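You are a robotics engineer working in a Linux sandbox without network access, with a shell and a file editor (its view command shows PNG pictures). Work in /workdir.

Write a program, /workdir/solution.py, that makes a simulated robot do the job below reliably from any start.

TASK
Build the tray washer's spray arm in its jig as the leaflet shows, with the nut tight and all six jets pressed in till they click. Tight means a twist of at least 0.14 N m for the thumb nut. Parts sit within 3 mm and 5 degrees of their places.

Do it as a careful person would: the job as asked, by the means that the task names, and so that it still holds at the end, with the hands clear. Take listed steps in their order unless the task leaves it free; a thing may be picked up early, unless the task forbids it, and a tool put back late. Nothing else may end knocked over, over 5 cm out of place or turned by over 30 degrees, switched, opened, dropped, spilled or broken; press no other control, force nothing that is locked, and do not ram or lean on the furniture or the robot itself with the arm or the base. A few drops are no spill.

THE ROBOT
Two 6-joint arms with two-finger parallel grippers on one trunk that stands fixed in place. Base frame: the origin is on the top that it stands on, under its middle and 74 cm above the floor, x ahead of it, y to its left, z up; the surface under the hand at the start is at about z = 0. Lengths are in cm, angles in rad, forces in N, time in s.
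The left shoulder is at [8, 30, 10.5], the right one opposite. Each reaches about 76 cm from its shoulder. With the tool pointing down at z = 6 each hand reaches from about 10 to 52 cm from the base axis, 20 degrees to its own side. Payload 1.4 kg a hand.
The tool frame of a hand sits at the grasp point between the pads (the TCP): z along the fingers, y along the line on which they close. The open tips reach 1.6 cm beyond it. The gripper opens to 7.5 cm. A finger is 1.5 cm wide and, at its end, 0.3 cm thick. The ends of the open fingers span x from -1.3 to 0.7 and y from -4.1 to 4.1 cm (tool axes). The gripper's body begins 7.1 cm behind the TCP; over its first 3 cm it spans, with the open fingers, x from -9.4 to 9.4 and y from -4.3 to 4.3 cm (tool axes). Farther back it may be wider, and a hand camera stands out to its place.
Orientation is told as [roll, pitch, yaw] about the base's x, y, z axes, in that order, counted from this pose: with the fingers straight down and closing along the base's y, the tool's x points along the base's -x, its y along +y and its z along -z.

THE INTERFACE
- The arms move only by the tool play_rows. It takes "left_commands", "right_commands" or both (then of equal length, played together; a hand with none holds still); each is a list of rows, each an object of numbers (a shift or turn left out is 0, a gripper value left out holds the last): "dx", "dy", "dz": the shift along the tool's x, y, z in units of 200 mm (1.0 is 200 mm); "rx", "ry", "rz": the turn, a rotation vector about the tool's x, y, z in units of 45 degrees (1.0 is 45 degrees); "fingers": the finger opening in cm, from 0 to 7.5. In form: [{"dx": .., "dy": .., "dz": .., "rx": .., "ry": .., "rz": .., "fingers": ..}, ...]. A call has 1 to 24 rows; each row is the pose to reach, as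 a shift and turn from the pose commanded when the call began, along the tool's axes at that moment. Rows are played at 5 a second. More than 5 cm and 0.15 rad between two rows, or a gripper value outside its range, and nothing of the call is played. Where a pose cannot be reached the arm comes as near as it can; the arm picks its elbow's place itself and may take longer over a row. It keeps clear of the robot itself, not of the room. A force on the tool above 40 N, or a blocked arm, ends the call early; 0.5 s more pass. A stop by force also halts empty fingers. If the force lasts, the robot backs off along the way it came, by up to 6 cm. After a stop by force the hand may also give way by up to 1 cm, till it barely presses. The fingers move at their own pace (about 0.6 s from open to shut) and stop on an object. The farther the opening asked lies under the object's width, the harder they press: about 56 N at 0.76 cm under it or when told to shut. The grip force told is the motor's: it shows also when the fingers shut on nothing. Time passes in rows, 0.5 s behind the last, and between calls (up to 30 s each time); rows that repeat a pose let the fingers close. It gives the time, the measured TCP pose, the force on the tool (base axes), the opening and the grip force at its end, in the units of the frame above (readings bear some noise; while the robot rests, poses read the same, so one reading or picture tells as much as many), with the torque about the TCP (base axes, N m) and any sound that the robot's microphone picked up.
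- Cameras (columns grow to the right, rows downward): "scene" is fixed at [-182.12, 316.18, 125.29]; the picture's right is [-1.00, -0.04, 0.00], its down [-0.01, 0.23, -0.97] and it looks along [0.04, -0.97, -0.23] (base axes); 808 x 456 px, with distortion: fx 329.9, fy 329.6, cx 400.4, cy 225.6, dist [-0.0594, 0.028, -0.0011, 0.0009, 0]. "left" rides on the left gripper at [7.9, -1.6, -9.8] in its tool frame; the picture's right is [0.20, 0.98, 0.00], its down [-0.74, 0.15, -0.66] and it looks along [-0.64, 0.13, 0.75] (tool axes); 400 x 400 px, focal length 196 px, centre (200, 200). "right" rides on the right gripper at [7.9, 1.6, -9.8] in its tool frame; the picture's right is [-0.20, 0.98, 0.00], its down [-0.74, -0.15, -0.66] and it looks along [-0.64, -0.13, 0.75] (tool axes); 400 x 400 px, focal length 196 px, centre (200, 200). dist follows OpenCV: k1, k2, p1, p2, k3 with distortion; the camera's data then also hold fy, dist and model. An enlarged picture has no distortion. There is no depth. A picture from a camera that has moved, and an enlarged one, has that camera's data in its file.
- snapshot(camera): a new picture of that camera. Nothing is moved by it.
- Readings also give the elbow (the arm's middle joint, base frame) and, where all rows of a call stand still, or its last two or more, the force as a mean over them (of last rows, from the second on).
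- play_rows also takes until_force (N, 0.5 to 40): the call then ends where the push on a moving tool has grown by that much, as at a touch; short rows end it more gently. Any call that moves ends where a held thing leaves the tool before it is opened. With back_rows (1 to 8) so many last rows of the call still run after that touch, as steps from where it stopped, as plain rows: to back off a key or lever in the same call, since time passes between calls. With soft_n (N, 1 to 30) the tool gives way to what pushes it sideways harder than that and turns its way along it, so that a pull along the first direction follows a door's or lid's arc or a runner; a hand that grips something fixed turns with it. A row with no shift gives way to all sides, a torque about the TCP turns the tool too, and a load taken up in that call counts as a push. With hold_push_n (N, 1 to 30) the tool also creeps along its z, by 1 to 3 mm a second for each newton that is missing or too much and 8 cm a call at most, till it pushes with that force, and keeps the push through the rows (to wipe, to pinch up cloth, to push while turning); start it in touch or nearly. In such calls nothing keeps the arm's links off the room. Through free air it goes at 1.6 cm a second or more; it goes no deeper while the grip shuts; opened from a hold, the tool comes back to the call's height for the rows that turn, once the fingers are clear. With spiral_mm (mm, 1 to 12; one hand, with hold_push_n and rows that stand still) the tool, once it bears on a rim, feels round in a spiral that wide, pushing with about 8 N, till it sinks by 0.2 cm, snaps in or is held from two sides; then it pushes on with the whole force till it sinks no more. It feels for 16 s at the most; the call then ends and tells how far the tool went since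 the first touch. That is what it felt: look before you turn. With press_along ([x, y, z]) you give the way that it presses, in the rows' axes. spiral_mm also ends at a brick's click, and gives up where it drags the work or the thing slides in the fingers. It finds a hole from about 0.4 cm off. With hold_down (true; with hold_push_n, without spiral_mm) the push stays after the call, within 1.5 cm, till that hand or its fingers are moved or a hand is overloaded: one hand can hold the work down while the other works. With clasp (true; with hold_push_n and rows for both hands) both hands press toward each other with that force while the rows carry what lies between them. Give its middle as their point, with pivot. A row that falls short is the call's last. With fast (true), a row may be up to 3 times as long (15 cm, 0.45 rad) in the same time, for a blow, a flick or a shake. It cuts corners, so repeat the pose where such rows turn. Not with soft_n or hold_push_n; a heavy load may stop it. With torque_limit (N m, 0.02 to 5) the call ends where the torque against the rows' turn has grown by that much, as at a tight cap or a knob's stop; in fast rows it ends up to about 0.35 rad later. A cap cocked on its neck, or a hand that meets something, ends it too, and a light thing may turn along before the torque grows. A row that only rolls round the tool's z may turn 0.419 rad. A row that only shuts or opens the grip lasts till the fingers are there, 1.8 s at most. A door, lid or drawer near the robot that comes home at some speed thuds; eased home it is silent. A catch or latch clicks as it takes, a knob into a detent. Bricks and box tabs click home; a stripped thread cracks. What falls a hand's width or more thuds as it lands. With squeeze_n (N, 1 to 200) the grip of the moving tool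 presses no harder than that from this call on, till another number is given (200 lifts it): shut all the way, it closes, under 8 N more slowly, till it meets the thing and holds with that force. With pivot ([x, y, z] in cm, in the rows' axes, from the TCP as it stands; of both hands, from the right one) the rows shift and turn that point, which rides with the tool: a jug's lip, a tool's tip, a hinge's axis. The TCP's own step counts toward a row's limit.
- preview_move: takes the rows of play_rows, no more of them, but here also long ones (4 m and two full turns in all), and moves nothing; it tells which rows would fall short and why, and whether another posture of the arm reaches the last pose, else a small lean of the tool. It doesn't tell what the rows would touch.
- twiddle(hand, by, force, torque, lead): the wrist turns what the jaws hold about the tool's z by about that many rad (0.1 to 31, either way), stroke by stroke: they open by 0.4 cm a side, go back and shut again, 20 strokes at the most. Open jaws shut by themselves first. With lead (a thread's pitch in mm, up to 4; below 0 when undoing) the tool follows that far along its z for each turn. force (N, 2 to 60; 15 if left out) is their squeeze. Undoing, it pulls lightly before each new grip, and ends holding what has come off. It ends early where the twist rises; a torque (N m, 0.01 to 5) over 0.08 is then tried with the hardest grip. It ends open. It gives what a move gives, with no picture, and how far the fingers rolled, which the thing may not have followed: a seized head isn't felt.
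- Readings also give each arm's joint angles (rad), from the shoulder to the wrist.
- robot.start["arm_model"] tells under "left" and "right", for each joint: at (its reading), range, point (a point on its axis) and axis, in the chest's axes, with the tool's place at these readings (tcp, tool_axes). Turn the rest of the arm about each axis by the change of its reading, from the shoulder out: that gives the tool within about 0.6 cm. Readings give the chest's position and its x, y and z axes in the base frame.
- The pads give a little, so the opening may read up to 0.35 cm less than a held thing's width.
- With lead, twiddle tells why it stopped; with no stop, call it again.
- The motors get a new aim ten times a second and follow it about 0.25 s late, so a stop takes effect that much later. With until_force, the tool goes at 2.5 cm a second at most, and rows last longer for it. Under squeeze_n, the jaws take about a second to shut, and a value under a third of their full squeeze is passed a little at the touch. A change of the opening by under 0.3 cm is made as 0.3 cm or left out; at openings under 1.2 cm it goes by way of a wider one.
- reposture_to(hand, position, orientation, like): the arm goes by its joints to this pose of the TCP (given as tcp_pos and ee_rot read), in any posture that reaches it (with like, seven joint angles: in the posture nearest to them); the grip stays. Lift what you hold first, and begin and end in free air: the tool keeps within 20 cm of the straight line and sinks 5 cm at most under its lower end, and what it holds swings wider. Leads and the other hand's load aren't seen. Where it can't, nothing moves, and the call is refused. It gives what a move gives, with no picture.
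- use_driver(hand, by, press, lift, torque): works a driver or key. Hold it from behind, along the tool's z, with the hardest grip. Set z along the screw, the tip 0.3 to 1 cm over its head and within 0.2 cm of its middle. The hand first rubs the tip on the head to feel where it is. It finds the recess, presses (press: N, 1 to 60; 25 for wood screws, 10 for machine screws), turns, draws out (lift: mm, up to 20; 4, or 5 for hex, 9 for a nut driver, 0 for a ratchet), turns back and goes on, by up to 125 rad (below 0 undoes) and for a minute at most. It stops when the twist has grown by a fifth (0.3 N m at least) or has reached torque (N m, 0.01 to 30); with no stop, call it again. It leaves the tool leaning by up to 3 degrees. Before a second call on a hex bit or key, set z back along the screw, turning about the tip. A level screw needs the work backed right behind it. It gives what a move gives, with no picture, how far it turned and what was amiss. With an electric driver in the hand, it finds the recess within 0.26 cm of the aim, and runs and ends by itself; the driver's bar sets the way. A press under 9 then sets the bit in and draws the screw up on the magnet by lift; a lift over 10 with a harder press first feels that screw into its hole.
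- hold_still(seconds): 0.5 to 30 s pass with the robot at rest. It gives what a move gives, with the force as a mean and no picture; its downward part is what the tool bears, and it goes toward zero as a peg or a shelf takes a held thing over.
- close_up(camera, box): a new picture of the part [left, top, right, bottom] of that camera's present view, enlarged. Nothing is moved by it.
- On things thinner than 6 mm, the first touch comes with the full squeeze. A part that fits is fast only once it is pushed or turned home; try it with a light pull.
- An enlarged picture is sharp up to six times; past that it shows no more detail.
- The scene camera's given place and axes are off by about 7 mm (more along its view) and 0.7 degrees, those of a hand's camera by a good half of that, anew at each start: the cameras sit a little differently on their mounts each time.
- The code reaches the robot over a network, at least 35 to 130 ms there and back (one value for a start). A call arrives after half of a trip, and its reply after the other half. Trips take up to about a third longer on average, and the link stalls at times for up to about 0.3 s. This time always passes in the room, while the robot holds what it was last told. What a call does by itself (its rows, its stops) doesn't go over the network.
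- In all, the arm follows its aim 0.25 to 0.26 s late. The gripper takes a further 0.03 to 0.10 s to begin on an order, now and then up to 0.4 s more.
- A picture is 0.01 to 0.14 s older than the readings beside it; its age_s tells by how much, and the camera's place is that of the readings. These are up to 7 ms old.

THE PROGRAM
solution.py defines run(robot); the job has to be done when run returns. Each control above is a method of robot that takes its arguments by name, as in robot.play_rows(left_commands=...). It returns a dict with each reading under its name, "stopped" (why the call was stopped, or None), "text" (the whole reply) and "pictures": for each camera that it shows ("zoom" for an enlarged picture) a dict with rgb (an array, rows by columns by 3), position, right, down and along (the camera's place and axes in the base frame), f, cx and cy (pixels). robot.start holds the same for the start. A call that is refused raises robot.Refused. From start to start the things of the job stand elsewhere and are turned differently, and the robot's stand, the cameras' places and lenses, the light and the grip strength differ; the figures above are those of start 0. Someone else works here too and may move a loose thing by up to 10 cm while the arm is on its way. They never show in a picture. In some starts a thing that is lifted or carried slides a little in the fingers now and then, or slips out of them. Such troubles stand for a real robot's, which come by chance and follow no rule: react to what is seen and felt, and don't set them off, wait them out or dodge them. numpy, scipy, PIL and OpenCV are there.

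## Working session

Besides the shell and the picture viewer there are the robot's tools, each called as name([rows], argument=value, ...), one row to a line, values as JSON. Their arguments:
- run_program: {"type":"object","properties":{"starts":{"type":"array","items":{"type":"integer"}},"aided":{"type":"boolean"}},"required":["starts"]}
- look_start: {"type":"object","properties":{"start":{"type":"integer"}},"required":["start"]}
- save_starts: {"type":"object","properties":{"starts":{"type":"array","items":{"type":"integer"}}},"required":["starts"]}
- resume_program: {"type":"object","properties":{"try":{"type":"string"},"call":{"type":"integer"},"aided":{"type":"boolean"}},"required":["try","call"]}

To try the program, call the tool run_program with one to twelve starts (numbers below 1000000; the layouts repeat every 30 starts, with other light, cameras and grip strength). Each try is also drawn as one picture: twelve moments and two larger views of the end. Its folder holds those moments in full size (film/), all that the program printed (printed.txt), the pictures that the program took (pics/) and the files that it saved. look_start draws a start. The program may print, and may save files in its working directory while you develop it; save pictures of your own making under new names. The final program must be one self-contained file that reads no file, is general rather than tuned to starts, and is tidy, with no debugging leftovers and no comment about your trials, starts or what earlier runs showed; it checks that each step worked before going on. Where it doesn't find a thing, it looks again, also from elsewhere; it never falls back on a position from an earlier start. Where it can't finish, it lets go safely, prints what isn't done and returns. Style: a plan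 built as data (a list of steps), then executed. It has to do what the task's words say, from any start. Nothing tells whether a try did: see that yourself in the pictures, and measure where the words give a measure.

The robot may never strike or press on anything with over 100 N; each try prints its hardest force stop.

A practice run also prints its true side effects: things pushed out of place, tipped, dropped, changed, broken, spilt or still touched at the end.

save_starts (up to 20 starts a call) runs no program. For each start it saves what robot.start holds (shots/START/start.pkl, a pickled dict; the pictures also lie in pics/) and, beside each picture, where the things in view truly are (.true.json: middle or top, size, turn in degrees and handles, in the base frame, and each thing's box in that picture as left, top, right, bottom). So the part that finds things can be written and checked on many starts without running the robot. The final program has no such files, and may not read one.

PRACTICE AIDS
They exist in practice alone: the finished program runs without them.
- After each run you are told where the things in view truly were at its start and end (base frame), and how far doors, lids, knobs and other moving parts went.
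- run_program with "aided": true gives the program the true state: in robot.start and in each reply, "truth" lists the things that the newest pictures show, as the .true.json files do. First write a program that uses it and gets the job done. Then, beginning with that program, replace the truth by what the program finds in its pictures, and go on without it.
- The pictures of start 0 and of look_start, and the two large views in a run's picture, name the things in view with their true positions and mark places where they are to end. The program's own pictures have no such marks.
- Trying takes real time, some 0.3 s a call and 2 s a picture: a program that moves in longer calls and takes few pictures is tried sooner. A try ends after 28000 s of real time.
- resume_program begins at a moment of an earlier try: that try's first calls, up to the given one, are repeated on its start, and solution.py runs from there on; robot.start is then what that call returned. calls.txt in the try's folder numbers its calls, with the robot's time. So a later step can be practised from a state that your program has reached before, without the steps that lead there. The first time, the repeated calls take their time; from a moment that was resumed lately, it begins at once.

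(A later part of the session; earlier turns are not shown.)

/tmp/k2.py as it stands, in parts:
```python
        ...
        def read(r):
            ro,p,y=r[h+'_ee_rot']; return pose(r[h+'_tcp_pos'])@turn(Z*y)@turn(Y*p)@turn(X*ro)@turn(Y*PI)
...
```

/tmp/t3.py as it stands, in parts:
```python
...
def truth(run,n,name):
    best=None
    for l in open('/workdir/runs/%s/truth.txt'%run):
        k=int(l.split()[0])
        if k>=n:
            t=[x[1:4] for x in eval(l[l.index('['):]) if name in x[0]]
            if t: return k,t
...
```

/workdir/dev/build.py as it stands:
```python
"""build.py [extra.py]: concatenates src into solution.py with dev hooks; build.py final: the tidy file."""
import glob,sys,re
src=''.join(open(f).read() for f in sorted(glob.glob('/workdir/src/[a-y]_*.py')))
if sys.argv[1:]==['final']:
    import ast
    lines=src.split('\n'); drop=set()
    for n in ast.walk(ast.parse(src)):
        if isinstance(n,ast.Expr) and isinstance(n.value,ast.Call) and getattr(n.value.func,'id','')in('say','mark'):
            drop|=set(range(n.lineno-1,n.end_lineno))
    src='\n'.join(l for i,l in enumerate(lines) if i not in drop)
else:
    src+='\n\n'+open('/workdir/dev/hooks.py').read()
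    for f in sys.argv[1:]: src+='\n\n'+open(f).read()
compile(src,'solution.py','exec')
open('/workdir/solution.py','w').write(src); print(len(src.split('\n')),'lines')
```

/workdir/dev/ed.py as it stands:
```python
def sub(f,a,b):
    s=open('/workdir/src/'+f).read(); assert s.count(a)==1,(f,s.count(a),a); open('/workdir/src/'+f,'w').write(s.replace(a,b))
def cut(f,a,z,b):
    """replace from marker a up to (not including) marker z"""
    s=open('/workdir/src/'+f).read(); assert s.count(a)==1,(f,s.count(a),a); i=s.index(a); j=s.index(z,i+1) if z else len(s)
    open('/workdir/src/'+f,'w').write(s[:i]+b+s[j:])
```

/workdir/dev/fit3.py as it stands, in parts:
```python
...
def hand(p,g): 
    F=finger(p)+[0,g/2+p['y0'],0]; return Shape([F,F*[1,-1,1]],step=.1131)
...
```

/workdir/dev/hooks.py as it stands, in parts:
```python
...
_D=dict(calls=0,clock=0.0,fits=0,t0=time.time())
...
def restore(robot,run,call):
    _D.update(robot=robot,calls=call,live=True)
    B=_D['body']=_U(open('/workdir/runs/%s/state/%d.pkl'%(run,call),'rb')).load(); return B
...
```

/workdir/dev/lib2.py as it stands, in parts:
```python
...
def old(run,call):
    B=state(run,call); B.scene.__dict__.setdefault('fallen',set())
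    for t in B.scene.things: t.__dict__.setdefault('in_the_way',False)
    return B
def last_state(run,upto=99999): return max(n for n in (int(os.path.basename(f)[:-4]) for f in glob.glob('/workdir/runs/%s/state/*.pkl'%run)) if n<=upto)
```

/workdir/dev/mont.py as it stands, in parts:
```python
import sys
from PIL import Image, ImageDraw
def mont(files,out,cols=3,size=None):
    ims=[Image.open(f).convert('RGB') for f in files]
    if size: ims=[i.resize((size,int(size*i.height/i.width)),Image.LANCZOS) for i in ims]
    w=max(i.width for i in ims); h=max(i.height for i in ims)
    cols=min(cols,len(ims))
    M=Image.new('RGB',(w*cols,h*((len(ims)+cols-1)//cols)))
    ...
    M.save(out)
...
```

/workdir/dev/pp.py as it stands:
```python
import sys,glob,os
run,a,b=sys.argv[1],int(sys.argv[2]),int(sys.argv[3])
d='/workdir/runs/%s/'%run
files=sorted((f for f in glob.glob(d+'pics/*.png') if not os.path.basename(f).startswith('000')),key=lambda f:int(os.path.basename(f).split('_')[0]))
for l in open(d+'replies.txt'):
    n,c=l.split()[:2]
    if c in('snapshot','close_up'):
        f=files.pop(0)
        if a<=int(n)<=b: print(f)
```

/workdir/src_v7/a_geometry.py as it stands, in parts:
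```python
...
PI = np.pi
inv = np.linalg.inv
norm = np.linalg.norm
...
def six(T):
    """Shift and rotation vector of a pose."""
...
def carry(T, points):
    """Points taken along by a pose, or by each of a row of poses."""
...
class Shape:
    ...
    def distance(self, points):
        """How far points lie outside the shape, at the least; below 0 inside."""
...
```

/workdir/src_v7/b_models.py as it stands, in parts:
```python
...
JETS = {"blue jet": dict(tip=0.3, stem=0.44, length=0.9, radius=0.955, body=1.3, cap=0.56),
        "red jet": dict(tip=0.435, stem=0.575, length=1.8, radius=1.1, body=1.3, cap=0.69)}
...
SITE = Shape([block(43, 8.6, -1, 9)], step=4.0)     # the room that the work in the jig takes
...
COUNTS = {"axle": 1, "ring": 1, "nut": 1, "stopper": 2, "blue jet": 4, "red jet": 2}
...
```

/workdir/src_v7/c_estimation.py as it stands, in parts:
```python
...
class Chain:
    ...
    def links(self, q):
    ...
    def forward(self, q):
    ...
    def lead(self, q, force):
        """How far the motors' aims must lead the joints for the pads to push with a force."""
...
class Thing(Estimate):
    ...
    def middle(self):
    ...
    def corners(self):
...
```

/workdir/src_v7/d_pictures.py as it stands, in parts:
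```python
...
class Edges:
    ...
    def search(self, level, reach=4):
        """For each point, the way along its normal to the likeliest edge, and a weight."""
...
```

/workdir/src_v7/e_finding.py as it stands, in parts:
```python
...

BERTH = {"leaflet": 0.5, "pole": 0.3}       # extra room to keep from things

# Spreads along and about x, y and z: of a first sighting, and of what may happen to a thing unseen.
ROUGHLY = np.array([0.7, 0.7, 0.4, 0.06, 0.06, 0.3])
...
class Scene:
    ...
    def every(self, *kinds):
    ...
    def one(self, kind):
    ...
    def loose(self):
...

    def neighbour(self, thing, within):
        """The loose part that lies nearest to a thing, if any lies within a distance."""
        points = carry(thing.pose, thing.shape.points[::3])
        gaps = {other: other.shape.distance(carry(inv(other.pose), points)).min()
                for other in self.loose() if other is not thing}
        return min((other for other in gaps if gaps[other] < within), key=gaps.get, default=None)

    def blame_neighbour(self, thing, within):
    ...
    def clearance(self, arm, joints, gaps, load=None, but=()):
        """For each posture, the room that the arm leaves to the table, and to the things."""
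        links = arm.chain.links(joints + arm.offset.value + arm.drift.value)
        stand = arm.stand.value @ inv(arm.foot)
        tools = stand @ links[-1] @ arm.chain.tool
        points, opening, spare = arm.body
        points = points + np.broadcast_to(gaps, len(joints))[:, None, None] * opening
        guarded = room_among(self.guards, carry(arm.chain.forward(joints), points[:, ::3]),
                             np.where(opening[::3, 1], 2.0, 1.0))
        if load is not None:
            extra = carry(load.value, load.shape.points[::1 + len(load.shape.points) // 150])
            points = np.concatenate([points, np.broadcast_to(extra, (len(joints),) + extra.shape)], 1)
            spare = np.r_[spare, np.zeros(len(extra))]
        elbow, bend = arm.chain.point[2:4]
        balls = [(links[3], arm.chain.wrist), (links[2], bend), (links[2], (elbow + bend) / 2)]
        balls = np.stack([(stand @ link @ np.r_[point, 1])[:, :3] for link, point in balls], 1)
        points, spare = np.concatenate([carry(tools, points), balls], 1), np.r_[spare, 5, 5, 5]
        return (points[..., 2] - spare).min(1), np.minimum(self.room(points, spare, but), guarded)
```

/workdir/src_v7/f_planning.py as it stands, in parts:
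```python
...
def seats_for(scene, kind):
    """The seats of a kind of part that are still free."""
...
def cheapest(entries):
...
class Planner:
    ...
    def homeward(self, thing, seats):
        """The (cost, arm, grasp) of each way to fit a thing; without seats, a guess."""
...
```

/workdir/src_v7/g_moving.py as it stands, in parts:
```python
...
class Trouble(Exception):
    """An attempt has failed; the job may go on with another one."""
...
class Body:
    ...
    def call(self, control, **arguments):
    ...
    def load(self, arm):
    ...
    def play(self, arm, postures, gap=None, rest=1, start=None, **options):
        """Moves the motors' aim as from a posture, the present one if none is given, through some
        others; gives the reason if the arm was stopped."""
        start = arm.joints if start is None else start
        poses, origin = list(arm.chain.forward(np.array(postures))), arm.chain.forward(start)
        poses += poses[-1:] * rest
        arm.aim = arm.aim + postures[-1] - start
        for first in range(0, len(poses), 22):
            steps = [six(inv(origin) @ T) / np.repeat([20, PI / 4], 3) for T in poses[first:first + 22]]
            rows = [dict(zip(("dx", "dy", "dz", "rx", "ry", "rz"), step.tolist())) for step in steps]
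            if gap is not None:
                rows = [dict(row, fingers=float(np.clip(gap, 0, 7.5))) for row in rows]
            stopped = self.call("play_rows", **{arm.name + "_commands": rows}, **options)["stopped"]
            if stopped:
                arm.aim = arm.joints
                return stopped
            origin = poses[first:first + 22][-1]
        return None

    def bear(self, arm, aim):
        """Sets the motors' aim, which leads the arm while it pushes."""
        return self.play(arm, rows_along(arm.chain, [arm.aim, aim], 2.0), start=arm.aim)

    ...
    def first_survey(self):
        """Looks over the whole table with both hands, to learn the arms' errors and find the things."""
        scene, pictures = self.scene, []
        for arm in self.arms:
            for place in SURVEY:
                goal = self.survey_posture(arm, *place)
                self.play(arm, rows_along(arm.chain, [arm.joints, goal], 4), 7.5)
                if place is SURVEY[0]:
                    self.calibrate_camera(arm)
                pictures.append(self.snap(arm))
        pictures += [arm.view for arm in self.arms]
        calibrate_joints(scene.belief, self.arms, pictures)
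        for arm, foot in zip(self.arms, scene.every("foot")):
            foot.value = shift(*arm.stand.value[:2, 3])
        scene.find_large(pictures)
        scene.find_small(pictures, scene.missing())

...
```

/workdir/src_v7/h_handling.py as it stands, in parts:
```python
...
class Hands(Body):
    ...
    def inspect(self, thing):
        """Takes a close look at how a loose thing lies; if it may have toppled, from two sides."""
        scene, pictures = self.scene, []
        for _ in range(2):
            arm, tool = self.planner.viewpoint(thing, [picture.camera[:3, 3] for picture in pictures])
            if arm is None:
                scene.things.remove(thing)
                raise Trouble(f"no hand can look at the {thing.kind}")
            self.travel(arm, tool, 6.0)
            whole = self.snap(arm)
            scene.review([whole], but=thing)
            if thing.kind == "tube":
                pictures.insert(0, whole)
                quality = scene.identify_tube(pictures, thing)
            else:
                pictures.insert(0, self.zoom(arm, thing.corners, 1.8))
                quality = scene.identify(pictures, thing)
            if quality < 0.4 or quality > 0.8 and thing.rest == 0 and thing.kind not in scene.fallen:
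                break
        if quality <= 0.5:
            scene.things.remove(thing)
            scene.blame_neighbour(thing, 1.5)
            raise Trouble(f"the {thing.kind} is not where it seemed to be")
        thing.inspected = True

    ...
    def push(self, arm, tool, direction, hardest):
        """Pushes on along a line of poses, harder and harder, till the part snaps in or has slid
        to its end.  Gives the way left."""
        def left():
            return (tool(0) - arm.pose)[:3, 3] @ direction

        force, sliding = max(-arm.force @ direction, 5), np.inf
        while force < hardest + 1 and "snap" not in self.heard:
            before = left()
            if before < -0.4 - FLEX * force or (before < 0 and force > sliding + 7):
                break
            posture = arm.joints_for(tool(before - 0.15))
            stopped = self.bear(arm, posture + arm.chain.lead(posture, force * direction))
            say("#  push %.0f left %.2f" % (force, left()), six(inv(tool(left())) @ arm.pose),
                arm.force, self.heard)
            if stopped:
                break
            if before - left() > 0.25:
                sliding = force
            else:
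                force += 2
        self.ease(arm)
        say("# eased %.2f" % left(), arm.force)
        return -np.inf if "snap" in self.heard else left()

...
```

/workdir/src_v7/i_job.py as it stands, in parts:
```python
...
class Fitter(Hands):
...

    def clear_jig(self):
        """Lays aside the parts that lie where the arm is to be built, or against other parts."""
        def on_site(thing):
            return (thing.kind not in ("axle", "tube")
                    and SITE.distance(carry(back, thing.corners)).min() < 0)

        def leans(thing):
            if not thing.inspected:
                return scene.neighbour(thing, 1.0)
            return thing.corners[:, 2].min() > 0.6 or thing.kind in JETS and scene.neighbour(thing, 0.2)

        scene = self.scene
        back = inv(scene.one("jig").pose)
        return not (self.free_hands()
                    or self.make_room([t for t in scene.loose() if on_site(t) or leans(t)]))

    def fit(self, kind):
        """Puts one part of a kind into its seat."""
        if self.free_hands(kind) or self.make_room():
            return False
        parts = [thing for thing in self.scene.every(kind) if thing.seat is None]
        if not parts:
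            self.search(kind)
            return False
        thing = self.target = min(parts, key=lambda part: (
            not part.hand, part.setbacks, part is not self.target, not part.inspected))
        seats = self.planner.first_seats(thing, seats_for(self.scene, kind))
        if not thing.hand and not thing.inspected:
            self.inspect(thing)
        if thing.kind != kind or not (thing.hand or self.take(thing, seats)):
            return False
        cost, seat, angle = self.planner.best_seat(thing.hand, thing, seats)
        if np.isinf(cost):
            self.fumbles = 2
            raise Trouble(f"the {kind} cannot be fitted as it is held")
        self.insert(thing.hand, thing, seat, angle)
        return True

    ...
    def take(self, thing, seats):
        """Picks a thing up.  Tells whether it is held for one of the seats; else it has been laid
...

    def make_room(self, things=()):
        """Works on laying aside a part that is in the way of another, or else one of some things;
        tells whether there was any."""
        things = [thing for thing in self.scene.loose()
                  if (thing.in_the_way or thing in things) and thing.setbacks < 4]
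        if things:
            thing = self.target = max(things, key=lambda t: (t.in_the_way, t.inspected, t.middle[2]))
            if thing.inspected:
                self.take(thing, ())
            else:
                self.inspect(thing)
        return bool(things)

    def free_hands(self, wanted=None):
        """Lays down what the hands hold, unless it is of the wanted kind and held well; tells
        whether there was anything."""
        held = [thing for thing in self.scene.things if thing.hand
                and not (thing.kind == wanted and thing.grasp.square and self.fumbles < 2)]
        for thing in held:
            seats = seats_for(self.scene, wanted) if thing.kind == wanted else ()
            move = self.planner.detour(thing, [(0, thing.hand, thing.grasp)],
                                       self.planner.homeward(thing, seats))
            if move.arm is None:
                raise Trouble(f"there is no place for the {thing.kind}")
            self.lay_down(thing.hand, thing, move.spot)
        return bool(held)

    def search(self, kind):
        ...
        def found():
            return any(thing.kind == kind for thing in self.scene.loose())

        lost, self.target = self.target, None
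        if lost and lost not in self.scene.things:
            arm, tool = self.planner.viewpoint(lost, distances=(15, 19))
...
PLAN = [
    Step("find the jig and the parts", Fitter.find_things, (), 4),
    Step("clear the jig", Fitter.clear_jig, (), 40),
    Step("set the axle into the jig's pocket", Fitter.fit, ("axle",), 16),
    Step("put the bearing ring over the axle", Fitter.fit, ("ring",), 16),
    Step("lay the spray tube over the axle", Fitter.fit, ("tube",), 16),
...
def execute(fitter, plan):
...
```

```bash
cd /workdir && cat > /tmp/st.py <<'E'
import sys,glob,numpy as np,re
for f in sorted(glob.glob('runs/03[5-8]*/truth.txt')):
    run=f.split('/')[1]; log=open('runs/%s/log.txt'%run).read()
    m=re.search(r'(\d+) MARK STEP 9 ',log)
    if not m: continue
    seg=log[log.index('MARK STEP 7 '):log.index('MARK STEP 9 ')]
    seat=[x.split()[0] for x in re.findall(r'# seated \[(.*?)\]',seg)]
    last={}
    for l in open(f):
        n=int(l.split()[0])
        if n>int(m[1])+60: break
        if n>int(m[1])-120:
            for t in eval(l[l.index('['):]):
                if 'holder' not in t[0]: last[t[0]]=t[1]
    tube=[v for k,v in last.items() if 'tube' in k]
    print(run,seat,[(k[-9:],round(float(np.linalg.norm(np.array(v[:2])-tube[0][:2])),2)) for k,v in last.items() if 'stopper' in k and tube])
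E
python /tmp/st.py; tail -1 runs/038_start66/truth.txt | cut -c1-500
```

```text
035_start11 ['-0.03', '-0.1'] [('d stopper', 17.25)]
035_start16 ['0.25', '-0.07'] [('d stopper', 17.2)]
035_start18 ['-0.04', '-0.06'] [('d stopper', 17.2)]
035_start30 ['-0.04', '-0.03'] [('d stopper', 17.2)]
035_start31 ['-0.08', '-0.13', '-0.07'] [('d stopper', 17.2)]
035_start32 ['-0.02', '-0.08'] [('d stopper', 17.2)]
035_start35 ['-0.04', '0.27'] [('d stopper', 17.2)]
035_start36 ['-0.03', '0.31'] [('d stopper', 17.2)]
035_start38 ['-0.04', '-0.06'] [('d stopper', 17.3)]
035_start4 ['-0.02', '-0.02'] [('d stopper', 17.2)]
035_start9 ['-0.05', '-0.07'] [('d stopper', 17.2)]
1922 [['brass axle', [32.5, -11.0, 4.6], 180.0, 0, [1.2, 8.0]], ['bearing ring', [32.5, -11.0, 3.2], 51.0, 180, [2.6, 3.8]], ['spray tube', [32.5, -11.1, 5.1], 90.0, 0, [3.8, 6.4]], ['end stopper', [32.4, 6.1, 5.1], 90.0, 1, [4.1, 6.1]], ['end stopper', [32.5, -28.3, 5.1], -90.0, 179, [4.1, 6.1]], ['thumb nut', [32.5, -11.0, 7.3], 85.0, 0, [6.5, 8.1]], ['blue jet', [32.5, -5.6, 6.9], 177.0, 0, [5.5, 8.2]], ['blue jet', [32.5, -16.6, 6.9], -98.0, 0, [5.5, 8.2]], ['blue jet', [32.4, -0.6, 6.9], -1Traceback (most recent call last):
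  File "/tmp/st.py", line 3, in <module>
    run=f.split('/')[1]; log=open('runs/%s/log.txt'%run).read()
                             ~~~~^^^^^^^^^^^^^^^^^^^^^^^
FileNotFoundError: [Errno 2] No such file or directory: 'runs/036_start0/log.txt'
```

```bash
cd /workdir && cat dev/story.sh; bash dev/story.sh 039_start26 0 420 | cut -c1-170 | head -60
```

```text
#!/bin/bash
# story.sh RUN FROM TO : short story
awk -v a=$2 -v b=${3:-99999} '$1>=a && $1<=b' /workdir/runs/$1/log.txt | grep -E "MARK STEP|TROUBLE|DROP|# plan|# detour|\['|# grip|holes|gone|# (white|black|yellow|red|blue|tube) |REPLY [^N]" | sed -E "s/np.float64//g; s/ +/ /g; s/# //; s/TROUBLE.*Trouble\(/T /; s/([0-9]\.[0-9]{2})[0-9]+/\1/g; s/array//; s/ clock.*//; s/\[ /[/g" | cut -c1-${W:-110}
0 MARK STEP 0 find the jig and the parts
56 tube [0.92 0.59 0.33]
56 ['stopper3 0.59 195', 'stopper0 0.53 195', 'stopper2 0.44 14', 'stopper1 0.44 14']
56 yellow [35.2 -23.2 1. ] 1.0 stopper 0.59
56 ['stopper0 0.88 344', 'stopper3 0.66 344', 'stopper1 0.40 344', 'stopper2 0.37 165']
56 yellow [38.4 20.8 1. ] 1.0 stopper 0.88
56 ['axle0 0.67 59', 'axle0 0.56 14', 'stopper0 0.36 344', 'stopper4 0.29 330']
56 yellow [46.8 -27.2 1. ] 1.0 axle 0.67
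56 ['ring0 0.82 0', 'ring1 0.49 59', 'ring1 0.44 239', 'ring1 0.35 14']
56 white [40.8 -16. 1. ] 0.51 ring 0.82
56 ['nut0 0.74 0', 'nut1 0.52 135', 'nut2 0.49 0', 'nut1 0.45 330']
56 black [40. -36.8 1. ] 0.8 nut 0.74
56 ['blue jet0 0.87 315', 'blue jet0 0.56 135', 'blue jet2 0.44 330', 'blue jet0 0.37 90']
56 blue [15.2 11.6 1. ] 1.0 blue jet 0.87
56 ['blue jet0 0.86 59', 'blue jet2 0.55 14', 'blue jet0 0.52 195', 'blue jet0 0.47 239']
56 blue [27.2 1.2 1. ] 1.0 blue jet 0.86
56 ['blue jet0 0.78 14', 'blue jet0 0.68 195', 'blue jet2 0.47 330', 'blue jet2 0.47 285']
56 blue [39.6 8. 1. ] 1.0 blue jet 0.78
56 ['blue jet0 0.77 300', 'blue jet0 0.64 119', 'blue jet1 0.38 0', 'blue jet0 0.38 75']
56 blue [39.2 12.8 1. ] 0.99 blue jet 0.77
56 ['red jet0 0.89 255', 'red jet2 0.46 255', 'red jet1 0.33 0', 'red jet0 0.30 75']
56 red [18. 36.4 1. ] 1.0 red jet 0.89
56 ['red jet0 0.56 0', 'red jet2 0.48 90', 'red jet0 0.41 45', 'red jet0 0.39 255']
56 red [16. 28. 1.] 0.99 red jet 0.56
56 MARK STEP 1 clear the jig
59 ['blue jet0 0.91 59', 'blue jet2 0.48 45', 'blue jet2 0.28 255', 'blue jet0 0.23 195']
59 plan blue jet 0 [26.91 0.61 0.96] home 0.08 direct inf
59 detour 3.32 ('left', ([13.2, 4. ]), (1.10), (2.76))
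72 grip blue jet 2.08 2.76 [-0.22 0. -0.13 -0. -0.01 -0.01]
74 REPLY stopped in row 3 (left hand): the held thing left the tool; the commanded pose is now the measured on
74 T 'the arm was stopped on its way')
74 MARK STEP 2 set the axle into the jig's pocket
78 ['axle0 0.75 45', 'stopper4 0.36 45', 'axle0 0.34 0', 'stopper4 0.33 224']
81 ['axle0 0.84 45', 'axle0 0.40 0', 'stopper4 0.28 224', 'stopper4 0.26 119']
81 plan axle 0 [47.93 -27.93 3.4 ] home 0.01 direct 0.06
93 grip axle 1.52 1.60 [0.01 -0.02 -0.07 0. -0. -0. ]
100 ['blue jet2 0.00 75']
100 blue [31.6 -2. 1. ] 0.3 blue jet 0.00
160 T 'the axle does not go in')
165 ['blue jet2 0.00 75']
165 blue [32. -2. 1.] 0.35 blue jet 0.00
165 ['blue jet2 0.00 90']
165 blue [30.8 -2. 1. ] 0.32 blue jet 0.00
350 T 'the axle does not go in')
351 detour 2.22 ('right', ([13.2, -1.6]), 0.06, 1.64)
365 ['blue jet0 0.77 195', 'blue jet0 0.61 14', 'blue jet0 0.44 239', 'blue jet2 0.40 344']
365 blue [32.4 -0.8 1. ] 0.99 blue jet 0.77
366 ['axle0 0.76 0', 'axle0 0.68 75', 'stopper0 0.22 75', 'axle1 0.21 75']
371 ['axle0 0.80 0', 'axle0 0.72 75', 'stopper0 0.37 180', 'stopper3 0.31 180']
371 plan axle 0 [13.33 -1.96 3.4 ] home 0.01 direct 0.01
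382 grip axle 1.52 1.60 [-0.02 -0.03 -0.08 0. -0. 0. ]
```

```bash
cd /workdir && bash dev/story.sh 039_start26 420 | cut -c1-170 | head -40; cat runs/039_start26/printed.txt | cut -c1-200
```

```text
561 T 'the axle does not go in')
744 T 'the axle does not go in')
745 detour 2.22 ('left', ([13.2, -1.6]), 0.0, 1.64)
761 ['axle0 0.74 29', 'axle0 0.29 75', 'stopper0 0.19 210', 'stopper0 0.17 270']
767 ['axle0 0.82 29', 'axle0 0.36 75', 'axle1 0.34 29', 'stopper0 0.33 29']
767 plan axle 0 [13.08 -1.74 3.4 ] home 0.01 direct 0.01
777 grip axle 1.52 1.60 [0.01 0.03 -0.05 -0. 0. -0. ]
964 T 'the axle does not go in')
1140 T 'the axle does not go in')
1141 detour 2.21 ('right', ([13.2, -1.6]), 0.0, 1.64)
1157 ['axle0 0.78 29', 'axle0 0.33 75', 'axle1 0.23 300', 'stopper1 0.21 285']
1162 ['axle0 0.78 29', 'axle0 0.38 75', 'stopper1 0.24 0', 'stopper2 0.23 0']
1162 plan axle 0 [13.09 -1.77 3.39] home 0.01 direct 0.01
1176 grip axle 1.52 1.60 [0.08 0.05 0.01 0. 0. -0. ]
1347 T 'the axle does not go in')
1522 T 'the axle does not go in')
1523 detour 2.21 ('right', ([13.2, -1.6]), 0.0, 1.64)
1539 ['axle0 0.75 29', 'axle0 0.33 75', 'stopper4 0.28 90', 'stopper4 0.27 195']
1544 ['axle0 0.76 29', 'axle0 0.43 75', 'stopper0 0.29 195', 'stopper1 0.26 0']
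1544 plan axle 0 [12.93 -1.61 3.39] home 0.01 direct 0.01
1557 grip axle 1.52 1.60 [-0.08 -0.03 -0.04 0. -0. 0. ]
1748 T 'the axle does not go in')
1939 T 'the axle does not go in')
1940 detour 2.21 ('right', ([13.2, -1.6]), 0.0, 1.64)
1958 ['axle0 0.75 29', 'stopper4 0.34 90', 'axle0 0.34 75', 'stopper4 0.27 195']
1963 ['stopper4 0.00 105']
1963 T 'the stopper is not where it seemed to be')
Stopped, as the stopper is not where it seemed to be. Not done: set the axle into the jig's pocket; put the bearing ring over the axle; lay the spray tube over the axle; put the thumb nut on; tighten 
```

```bash
cd /workdir && python dev/pp.py 039_start26 1955 1964; python dev/mont.py 4 380 $(python dev/pp.py 039_start26 1955 1964)
```

```text
/workdir/runs/039_start26/pics/2028_right.png
/workdir/runs/039_start26/pics/2029_zoom.png
/workdir/runs/039_start26/pics/2033_left.png
/workdir/runs/039_start26/pics/2034_zoom.png
```

View /tmp/m.png

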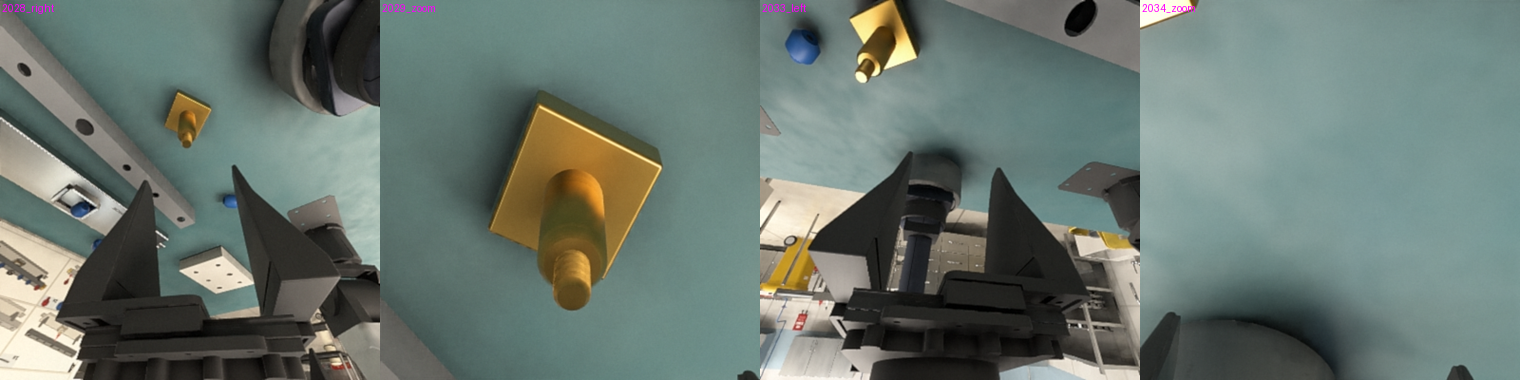

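```bash
cd /workdir && rm -rf src_v7_bak; ls -d src_v*; cat > /tmp/e1.py <<'E'
exec(open('/workdir/dev/ed.py').read())
# jets are pushed till they snap
sub('h_handling.py','''        force, sliding = max(-arm.force @ direction, 5), np.inf
        while force < hardest + 1 and "snap" not in self.heard:''','''        force, sliding = max(-arm.force @ direction, 5), np.inf
        snaps = self.load(arm).kind in JETS
        while force < hardest + 1 and "snap" not in self.heard:''')
sub('h_handling.py','''or (before < 0 and force > sliding + 7):''','''or (before < 0 and force > sliding + 7 and not snaps):''')
sub('h_handling.py','''        scene, pictures = self.scene, []
        for _ in range(2):
            arm, tool = self.planner.viewpoint''','''        scene, kind, pictures = self.scene, thing.kind, []
        for _ in range(2):
            arm, tool = self.planner.viewpoint''')
sub('h_handling.py','''        if quality <= 0.5:
            scene.things.remove(thing)
            scene.blame_neighbour(thing, 1.5)
            raise Trouble(f"the {thing.kind} is not where it seemed to be")''','''        if quality <= 0.5:
            thing.kind = kind
            scene.things.remove(thing)
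            scene.blame_neighbour(thing, 1.5)
            raise Trouble(f"the {kind} is not where it seemed to be")''')
# rows that fall short
cut('g_moving.py','''        arm.aim = arm.aim + postures[-1] - start
''','''    def bear(self''','''        arm.aim, short = arm.aim + postures[-1] - start, False
        for first in range(0, len(poses), 22):
            steps = [six(inv(origin) @ T) / np.repeat([20, PI / 4], 3) for T in poses[first:first + 22]]
            rows = [dict(zip(("dx", "dy", "dz", "rx", "ry", "rz"), step.tolist())) for step in steps]
            if gap is not None:
                rows = [dict(row, fingers=float(np.clip(gap, 0, 7.5))) for row in rows]
            reply = self.call("play_rows", **{arm.name + "_commands": rows}, **options)
            if reply["stopped"]:
                arm.aim = arm.joints
                return reply["stopped"]
            short |= "out of reach" in reply["text"]
            origin = arm.chain.forward(arm.joints) if short else poses[first:first + 22][-1]
        if short:
            arm.aim = arm.joints + arm.chain.lead(arm.joints, -arm.force)
        return None

''')
sub('e_finding.py','''        if load is not None:
            extra = carry(load.value''','''        wrists = (links[3] @ np.r_[arm.chain.wrist, 1])[:, :2]
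        other = next(other for other in self.arms if other is not arm)
        guarded = np.minimum(guarded, norm(wrists - other.foot[:2, 3], axis=1) - APART)
        if load is not None:
            extra = carry(load.value''')
sub('e_finding.py','''BERTH = {"leaflet": 0.5, "pole": 0.3}       # extra room to keep from things
''','''BERTH = {"leaflet": 0.5, "pole": 0.3}       # extra room to keep from things
APART = 17                                  # the robot keeps a wrist so far from the other arm's axis
''')
cut('i_job.py','''    def clear_jig(self):''','''        parts = [thing for thing in self.scene.every(kind) if thing.seat is None]''','''    def clear_jig(self):
        """Lays aside the parts that lie where the arm is to be built, or against other parts."""
        def leans(thing):
            if not thing.inspected:
                return scene.neighbour(thing, 1.0)
            return thing.corners[:, 2].min() > 0.6 or thing.kind in JETS and scene.neighbour(thing, 0.2)

        scene = self.scene
        return not self.make_room(None, lambda thing: scene.off_site(thing) < 0 or leans(thing))

    def fit(self, kind):
        """Puts one part of a kind into its seat."""
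        if self.make_room(kind, lambda thing: thing.kind != kind and self.scene.off_site(thing) < -0.5):
            return False
''')
cut('i_job.py','''    def make_room(self, things=()):''','''    def free_hands(self''','''    def make_room(self, wanted, bars):
        """Works on what comes before fitting a wanted kind: finding a part that was lost, and laying
        aside those that bar the work or another part.  Tells whether there was anything to do."""
        things = [thing for thing in self.scene.loose()
                  if (thing.in_the_way or bars(thing)) and thing.setbacks < 4]
        if self.free_hands(None if things else wanted):
            return True
        if self.target and self.target not in self.scene.things:
            self.search(self.target.kind)
            return True
        if things:
            thing = self.target = max(things, key=lambda t: (t.in_the_way, t.inspected, t.middle[2]))
            if thing.inspected:
                self.take(thing, ())
            else:
                self.inspect(thing)
        return bool(things)

''')
sub('i_job.py','''            return any(thing.kind == kind for thing in self.scene.loose())

        lost, self.target = self.target, None
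''','''            return len(self.scene.every(kind)) >= wanted

        wanted = min(len(self.scene.every(kind)) + 1, COUNTS.get(kind, 1))
        lost, self.target = self.target, None
''')
sub('e_finding.py','''    def neighbour(self, thing, within):''','''    def off_site(self, thing):
        """How far a part lies from where the work is done; the axle and the tube may lie there."""
        if thing.kind in ("axle", "tube"):
            return np.inf
        return SITE.distance(carry(inv(self.one("jig").pose), thing.corners)).min()

    def neighbour(self, thing, within):''')
E
cp -r src src_v7x 2>/dev/null; diff -rq src_v7 src_v7x; rm -rf src_v7x; python /tmp/e1.py && python dev/build.py
```

```text
src_v1
src_v2
src_v3
src_v4
src_v5
src_v7
2590 lines
```

```bash
cd /workdir && cat > /tmp/t1.py <<'E'
exec(open('/workdir/dev/lib2.py').read())
say=lambda *a:0
runs=sorted(glob.glob('/workdir/runs/03[4579]_start*/log.txt'))
seen=set()
for f in runs[::-1]:
    run=f.split('/')[-2]; lay=int(run.split('start')[1])%30
    if lay in seen: continue
    marks={int(l.split()[3]):int(l.split()[0]) for l in open(f) if 'MARK STEP' in l}
    if 9 not in marks: continue
    seen.add(lay); out=[]
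    for step,kinds in ((7,['stopper']),(9,['blue jet','red jet'])):
        B=old(run,marks[step]); sc=B.scene
        for t in sc.things: t.__dict__.setdefault('angle',0.)
        for kind in kinds:
            t=next(t for t in sc.every(kind) if t.seat is None)
            for seat in seats_for(sc,kind):
                r=[]
                for APART in (0,17):
                    c=cheapest(B.planner.homeward(t,[seat])); r.append('%.1f%s'%(c[0],c[1].name[0]))
                out.append(r[0] if r[0]==r[1] else r[0]+'>'+r[1])
    print(run,lay,' '.join(out),flush=True)
E
timeout 570 python /tmp/t1.py
```

```text
039_start73 13 0.5r 0.8l 0.8r 0.8l>0.8r 0.8l 0.8l 0.8r 0.8l
039_start70 10 0.5r 0.8l 0.8r 0.8r 0.8l 0.8l 0.8r 0.8l
039_start29 29 0.8l 0.9r 0.8l 0.8l>0.8r 2.1r 1.2r 0.8l 0.7r
039_start28 28 0.5r 0.7l 0.8r 0.8l>0.8r 0.8l 0.8l 0.7r 0.7l
039_start27 27 0.8r 0.5l 0.7l 0.7l 0.7l 0.7l 0.7l 0.8l
039_start25 25 0.5r 0.7l 0.8r 0.8r 0.7l 0.8r 0.8r 0.7l
039_start24 24 0.8r 0.5l 0.7l 0.7l 0.7l 0.7l 0.7l>0.8r 0.7l
039_start23 23 0.8l 0.9r 0.7r 0.7r 1.8r 1.2r 0.7r 0.8r
039_start22 22 0.7r 0.5l 0.8l 0.8r 0.8l 0.7r 0.7r 0.7l
039_start21 21 0.8l 1.0r 0.7l 0.7l>0.8r 2.0r 1.1r 0.7l 0.7r
039_start20 20 0.9l 0.8r 1.5l 1.1l 0.7r 0.7r 0.8l 0.7r
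037_start47 17 0.5r 0.7l 0.8r 0.8r 0.8r 0.8r 0.8r 0.7l
037_start45 15 0.8r 0.5l 0.7r 0.7r 0.7r 0.8r>0.8l 0.7r 0.8l
037_start44 14 0.5r 0.8l 0.7r 0.7r 0.7r 0.7r 0.8r 0.7r
037_start42 12 0.5r 0.5l 0.8r 0.8l 0.8l 0.8l 0.7r 0.8l
037_start41 11 1.4l 0.8r 0.7l 0.7l 0.7r 0.7r 0.7l 0.7r
037_start39 9 0.8r 0.9l 0.7l 0.7l 1.0l 1.4l 0.7l 0.8l
037_start37 7 0.5r 0.7l 0.7r 0.7r 0.7r 0.7r 0.7r 0.7r
037_start36 6 0.8l 0.5r 0.7r 0.7r 0.7r 0.7r 0.7r 0.8r
037_start33 3 1.2l 0.8r 0.8l 0.8l 0.8r 0.8r 0.8l 0.7lTraceback (most recent call last):
  File "/tmp/t1.py", line 19, in <module>
    c=cheapest(B.planner.homeward(t,[seat])); r.append('%.1f%s'%(c[0],c[1].name[0]))
               ~~~~~~~~~~~~~~~~~~^^^^^^^^^^
  File "/workdir/src/f_planning.py", line 227, in homeward
    costs = [self.at_seat(arm, thing, seat, holds, table[0].width).min(0) for seat in seats]
             ~~~~~~~~~~~~^^^^^^^^^^^^^^^^^^^^^^^^^^^^^^^^^^^^^^^^^
  File "/workdir/src/f_planning.py", line 204, in at_seat
    costs = self.rate(arm, tools.reshape(-1, 4, 4), width, -seat.direction * (seat.clear + 1.2),
                      [thing], push=28 * seat.direction if seat.firm else None,
                      leeway=leeway + self.leeway(thing), margin=0.35)
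  File "/workdir/src/f_planning.py", line 182, in rate
    table, things = self.scene.clearance(arm, postures[some], gaps[some] + wider, but=but)
                    ~~~~~~~~~~~~~~~~~~~~^^^^^^^^^^^^^^^^^^^^^^^^^^^^^^^^^^^^^^^^^^^^^^^^^^
  File "/workdir/src/e_finding.py", line 504, in clearance
    guarded = room_among(self.guards, carry(arm.chain.forward(joints), points[:, ::3]),
                         ^^^^^^^^^^^
AttributeError: 'Scene' object has no attribute 'guards'
```

```bash
cd /workdir && ls runs/039_start26/state | sort -n | tr '\n' ' '; cat > /tmp/t2.py <<'E'
exec(open('/workdir/dev/lib2.py').read())
say=print
run='039_start26'
B=old(run,last_state(run,420)); sc=B.scene
for t in sc.things: print(t.kind,t.middle,t.rest,t.hand and t.hand.name, t.kind in COUNTS and sc.off_site(t))
E
python /tmp/t2.py
```

```text
0.pkl 56.pkl 74.pkl 118.pkl 175.pkl 408.pkl 575.pkl 804.pkl 986.pkl 1201.pkl 1368.pkl 1579.pkl 1761.pkl pole [ 0.   0.  22.5] 0 None False
foot [ 6.19 30.58  7.5 ] 0 None False
foot [  5.45 -30.16   7.5 ] 0 None False
jig [32.29 -0.86  2.64] 0 None False
tube [21.4  -6.73  1.32] 0 None False
holder [27.34 30.05  1.18] 0 None False
leaflet [56.84  1.   13.54] 0 None False
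stopper [ 36.77 -22.96   0.94] 3 None 0.21658494382793236
stopper [40.16 20.05  0.94] 0 None 0.9287168108356143
axle [32.44 -0.88  6.36] 0 left inf
ring [ 40.84 -16.28   0.6 ] 0 None 2.53086079210225
nut [ 39.79 -37.19   0.8 ] 0 None 13.30942272698094
blue jet [14.86 11.92  0.95] 0 None 11.778703609312899
blue jet [39.7   8.05  0.95] 0 None 1.7344093688548954
blue jet [39.35 12.69  0.95] 0 None 1.7107724221588443
red jet [18.24 37.31  1.1 ] 0 None 14.759432759813485
red jet [14.93 27.94  1.1 ] 0 None 11.244712403854631
blue jet [32.14 -0.93  2.15] 0 None -4.074555219525368
```

```bash
cd /workdir && cat > /tmp/x.py <<'E'
def run(robot):
    B=restore(robot,'039_start26',74); _D['plan']=len(PLAN)-1; execute(B,PLAN[1:3])
E
python dev/build.py /tmp/x.py; grep -n "^7[3-5] " runs/039_start26/replies.txt | cut -c1-80; sed -n 72,78p runs/039_start26/calls.txt | cut -c1-120
```

```text
2594 lines
73:73 play_rows {'left_commands': 4} clock: 96.3 | left_tcp_pos: [26.18, 0.43, 5
74:74 play_rows {'left_commands': 15} clock: 97.5 | left_tcp_pos: [26.4, 0.28, 1
75:75 play_rows {'left_commands': 20} clock: 102.7 | left_tcp_pos: [19.35, 45.13
72 94.9 s play_rows
73 96.3 s play_rows
74 97.5 s play_rows
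75 102.7 s play_rows
76 105.7 s play_rows
77 105.9 s snapshot
78 106.0 s close_up
```

resume_program(try="039_start26", call=74, aided=true)

```text
start 26: the program ran to its end; ended at 223 s after 95 calls; force stops 0; side effects: none; picture: runs/040_start26/film.png
truly, at the start (base frame, cm): brass axle middle [48.0, -28.1, 3.4], turned -37.0 degrees; bearing ring middle [41.0, -16.4, 0.6], turned -19.0 degrees; spray tube middle [21.6, -6.8, 1.3], turned -92.0 degrees; end stopper middle [40.3, 20.0, 1.0], turned 169.0 degrees; end stopper middle [37.3, -23.0, 1.0], turned 14.0 degrees; thumb nut middle [39.9, -37.2, 0.8], turned 151.0 degrees; blue jet middle [40.2, 8.0, 1.0], turned 20.0 degrees; blue jet middle [27.1, 0.5, 1.0], turned 57.0 degrees; blue jet middle [39.6, 12.6, 1.0], turned -62.0 degrees; blue jet middle [15.0, 12.0, 1.0], turned -44.0 degrees; red jet middle [15.0, 27.6, 1.1], turned -170.0 degrees; jet holder middle [27.5, 30.0, 1.2], turned -90.0 degrees; leaflet middle [57.3, 0.9, 13.3], turned -90.0 degrees
truly, at the end (base frame, cm): brass axle middle [32.5, -1.0, 4.6], turned 0.0 degrees; bearing ring middle [41.0, -16.4, 0.6], turned -19.0 degrees; spray tube middle [21.6, -6.8, 1.3], turned -92.0 degrees; end stopper middle [40.3, 20.0, 1.0], turned 169.0 degrees; end stopper middle [37.3, -23.0, 1.0], turned 14.0 degrees; thumb nut middle [39.9, -37.2, 0.8], turned 151.0 degrees; blue jet middle [40.2, 8.0, 1.0], turned 20.0 degrees; blue jet middle [13.4, -4.2, 0.9], turned -119.0 degrees; blue jet middle [39.6, 12.6, 1.0], turned -62.0 degrees; blue jet middle [15.0, 12.0, 1.0], turned -44.0 degrees; red jet middle [18.4, 37.2, 1.1], turned 71.0 degrees; red jet middle [15.0, 27.6, 1.1], turned -170.0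 degrees; jet holder middle [27.5, 30.0, 1.2], turned -90.0 degrees; leaflet middle [57.3, 0.9, 13.3], turned -90.0 degrees
The spray arm is built.
```

```bash
cd /workdir && python dev/build.py && rm -rf src_v8 && cp -r src src_v8
```

```text
2590 lines
```

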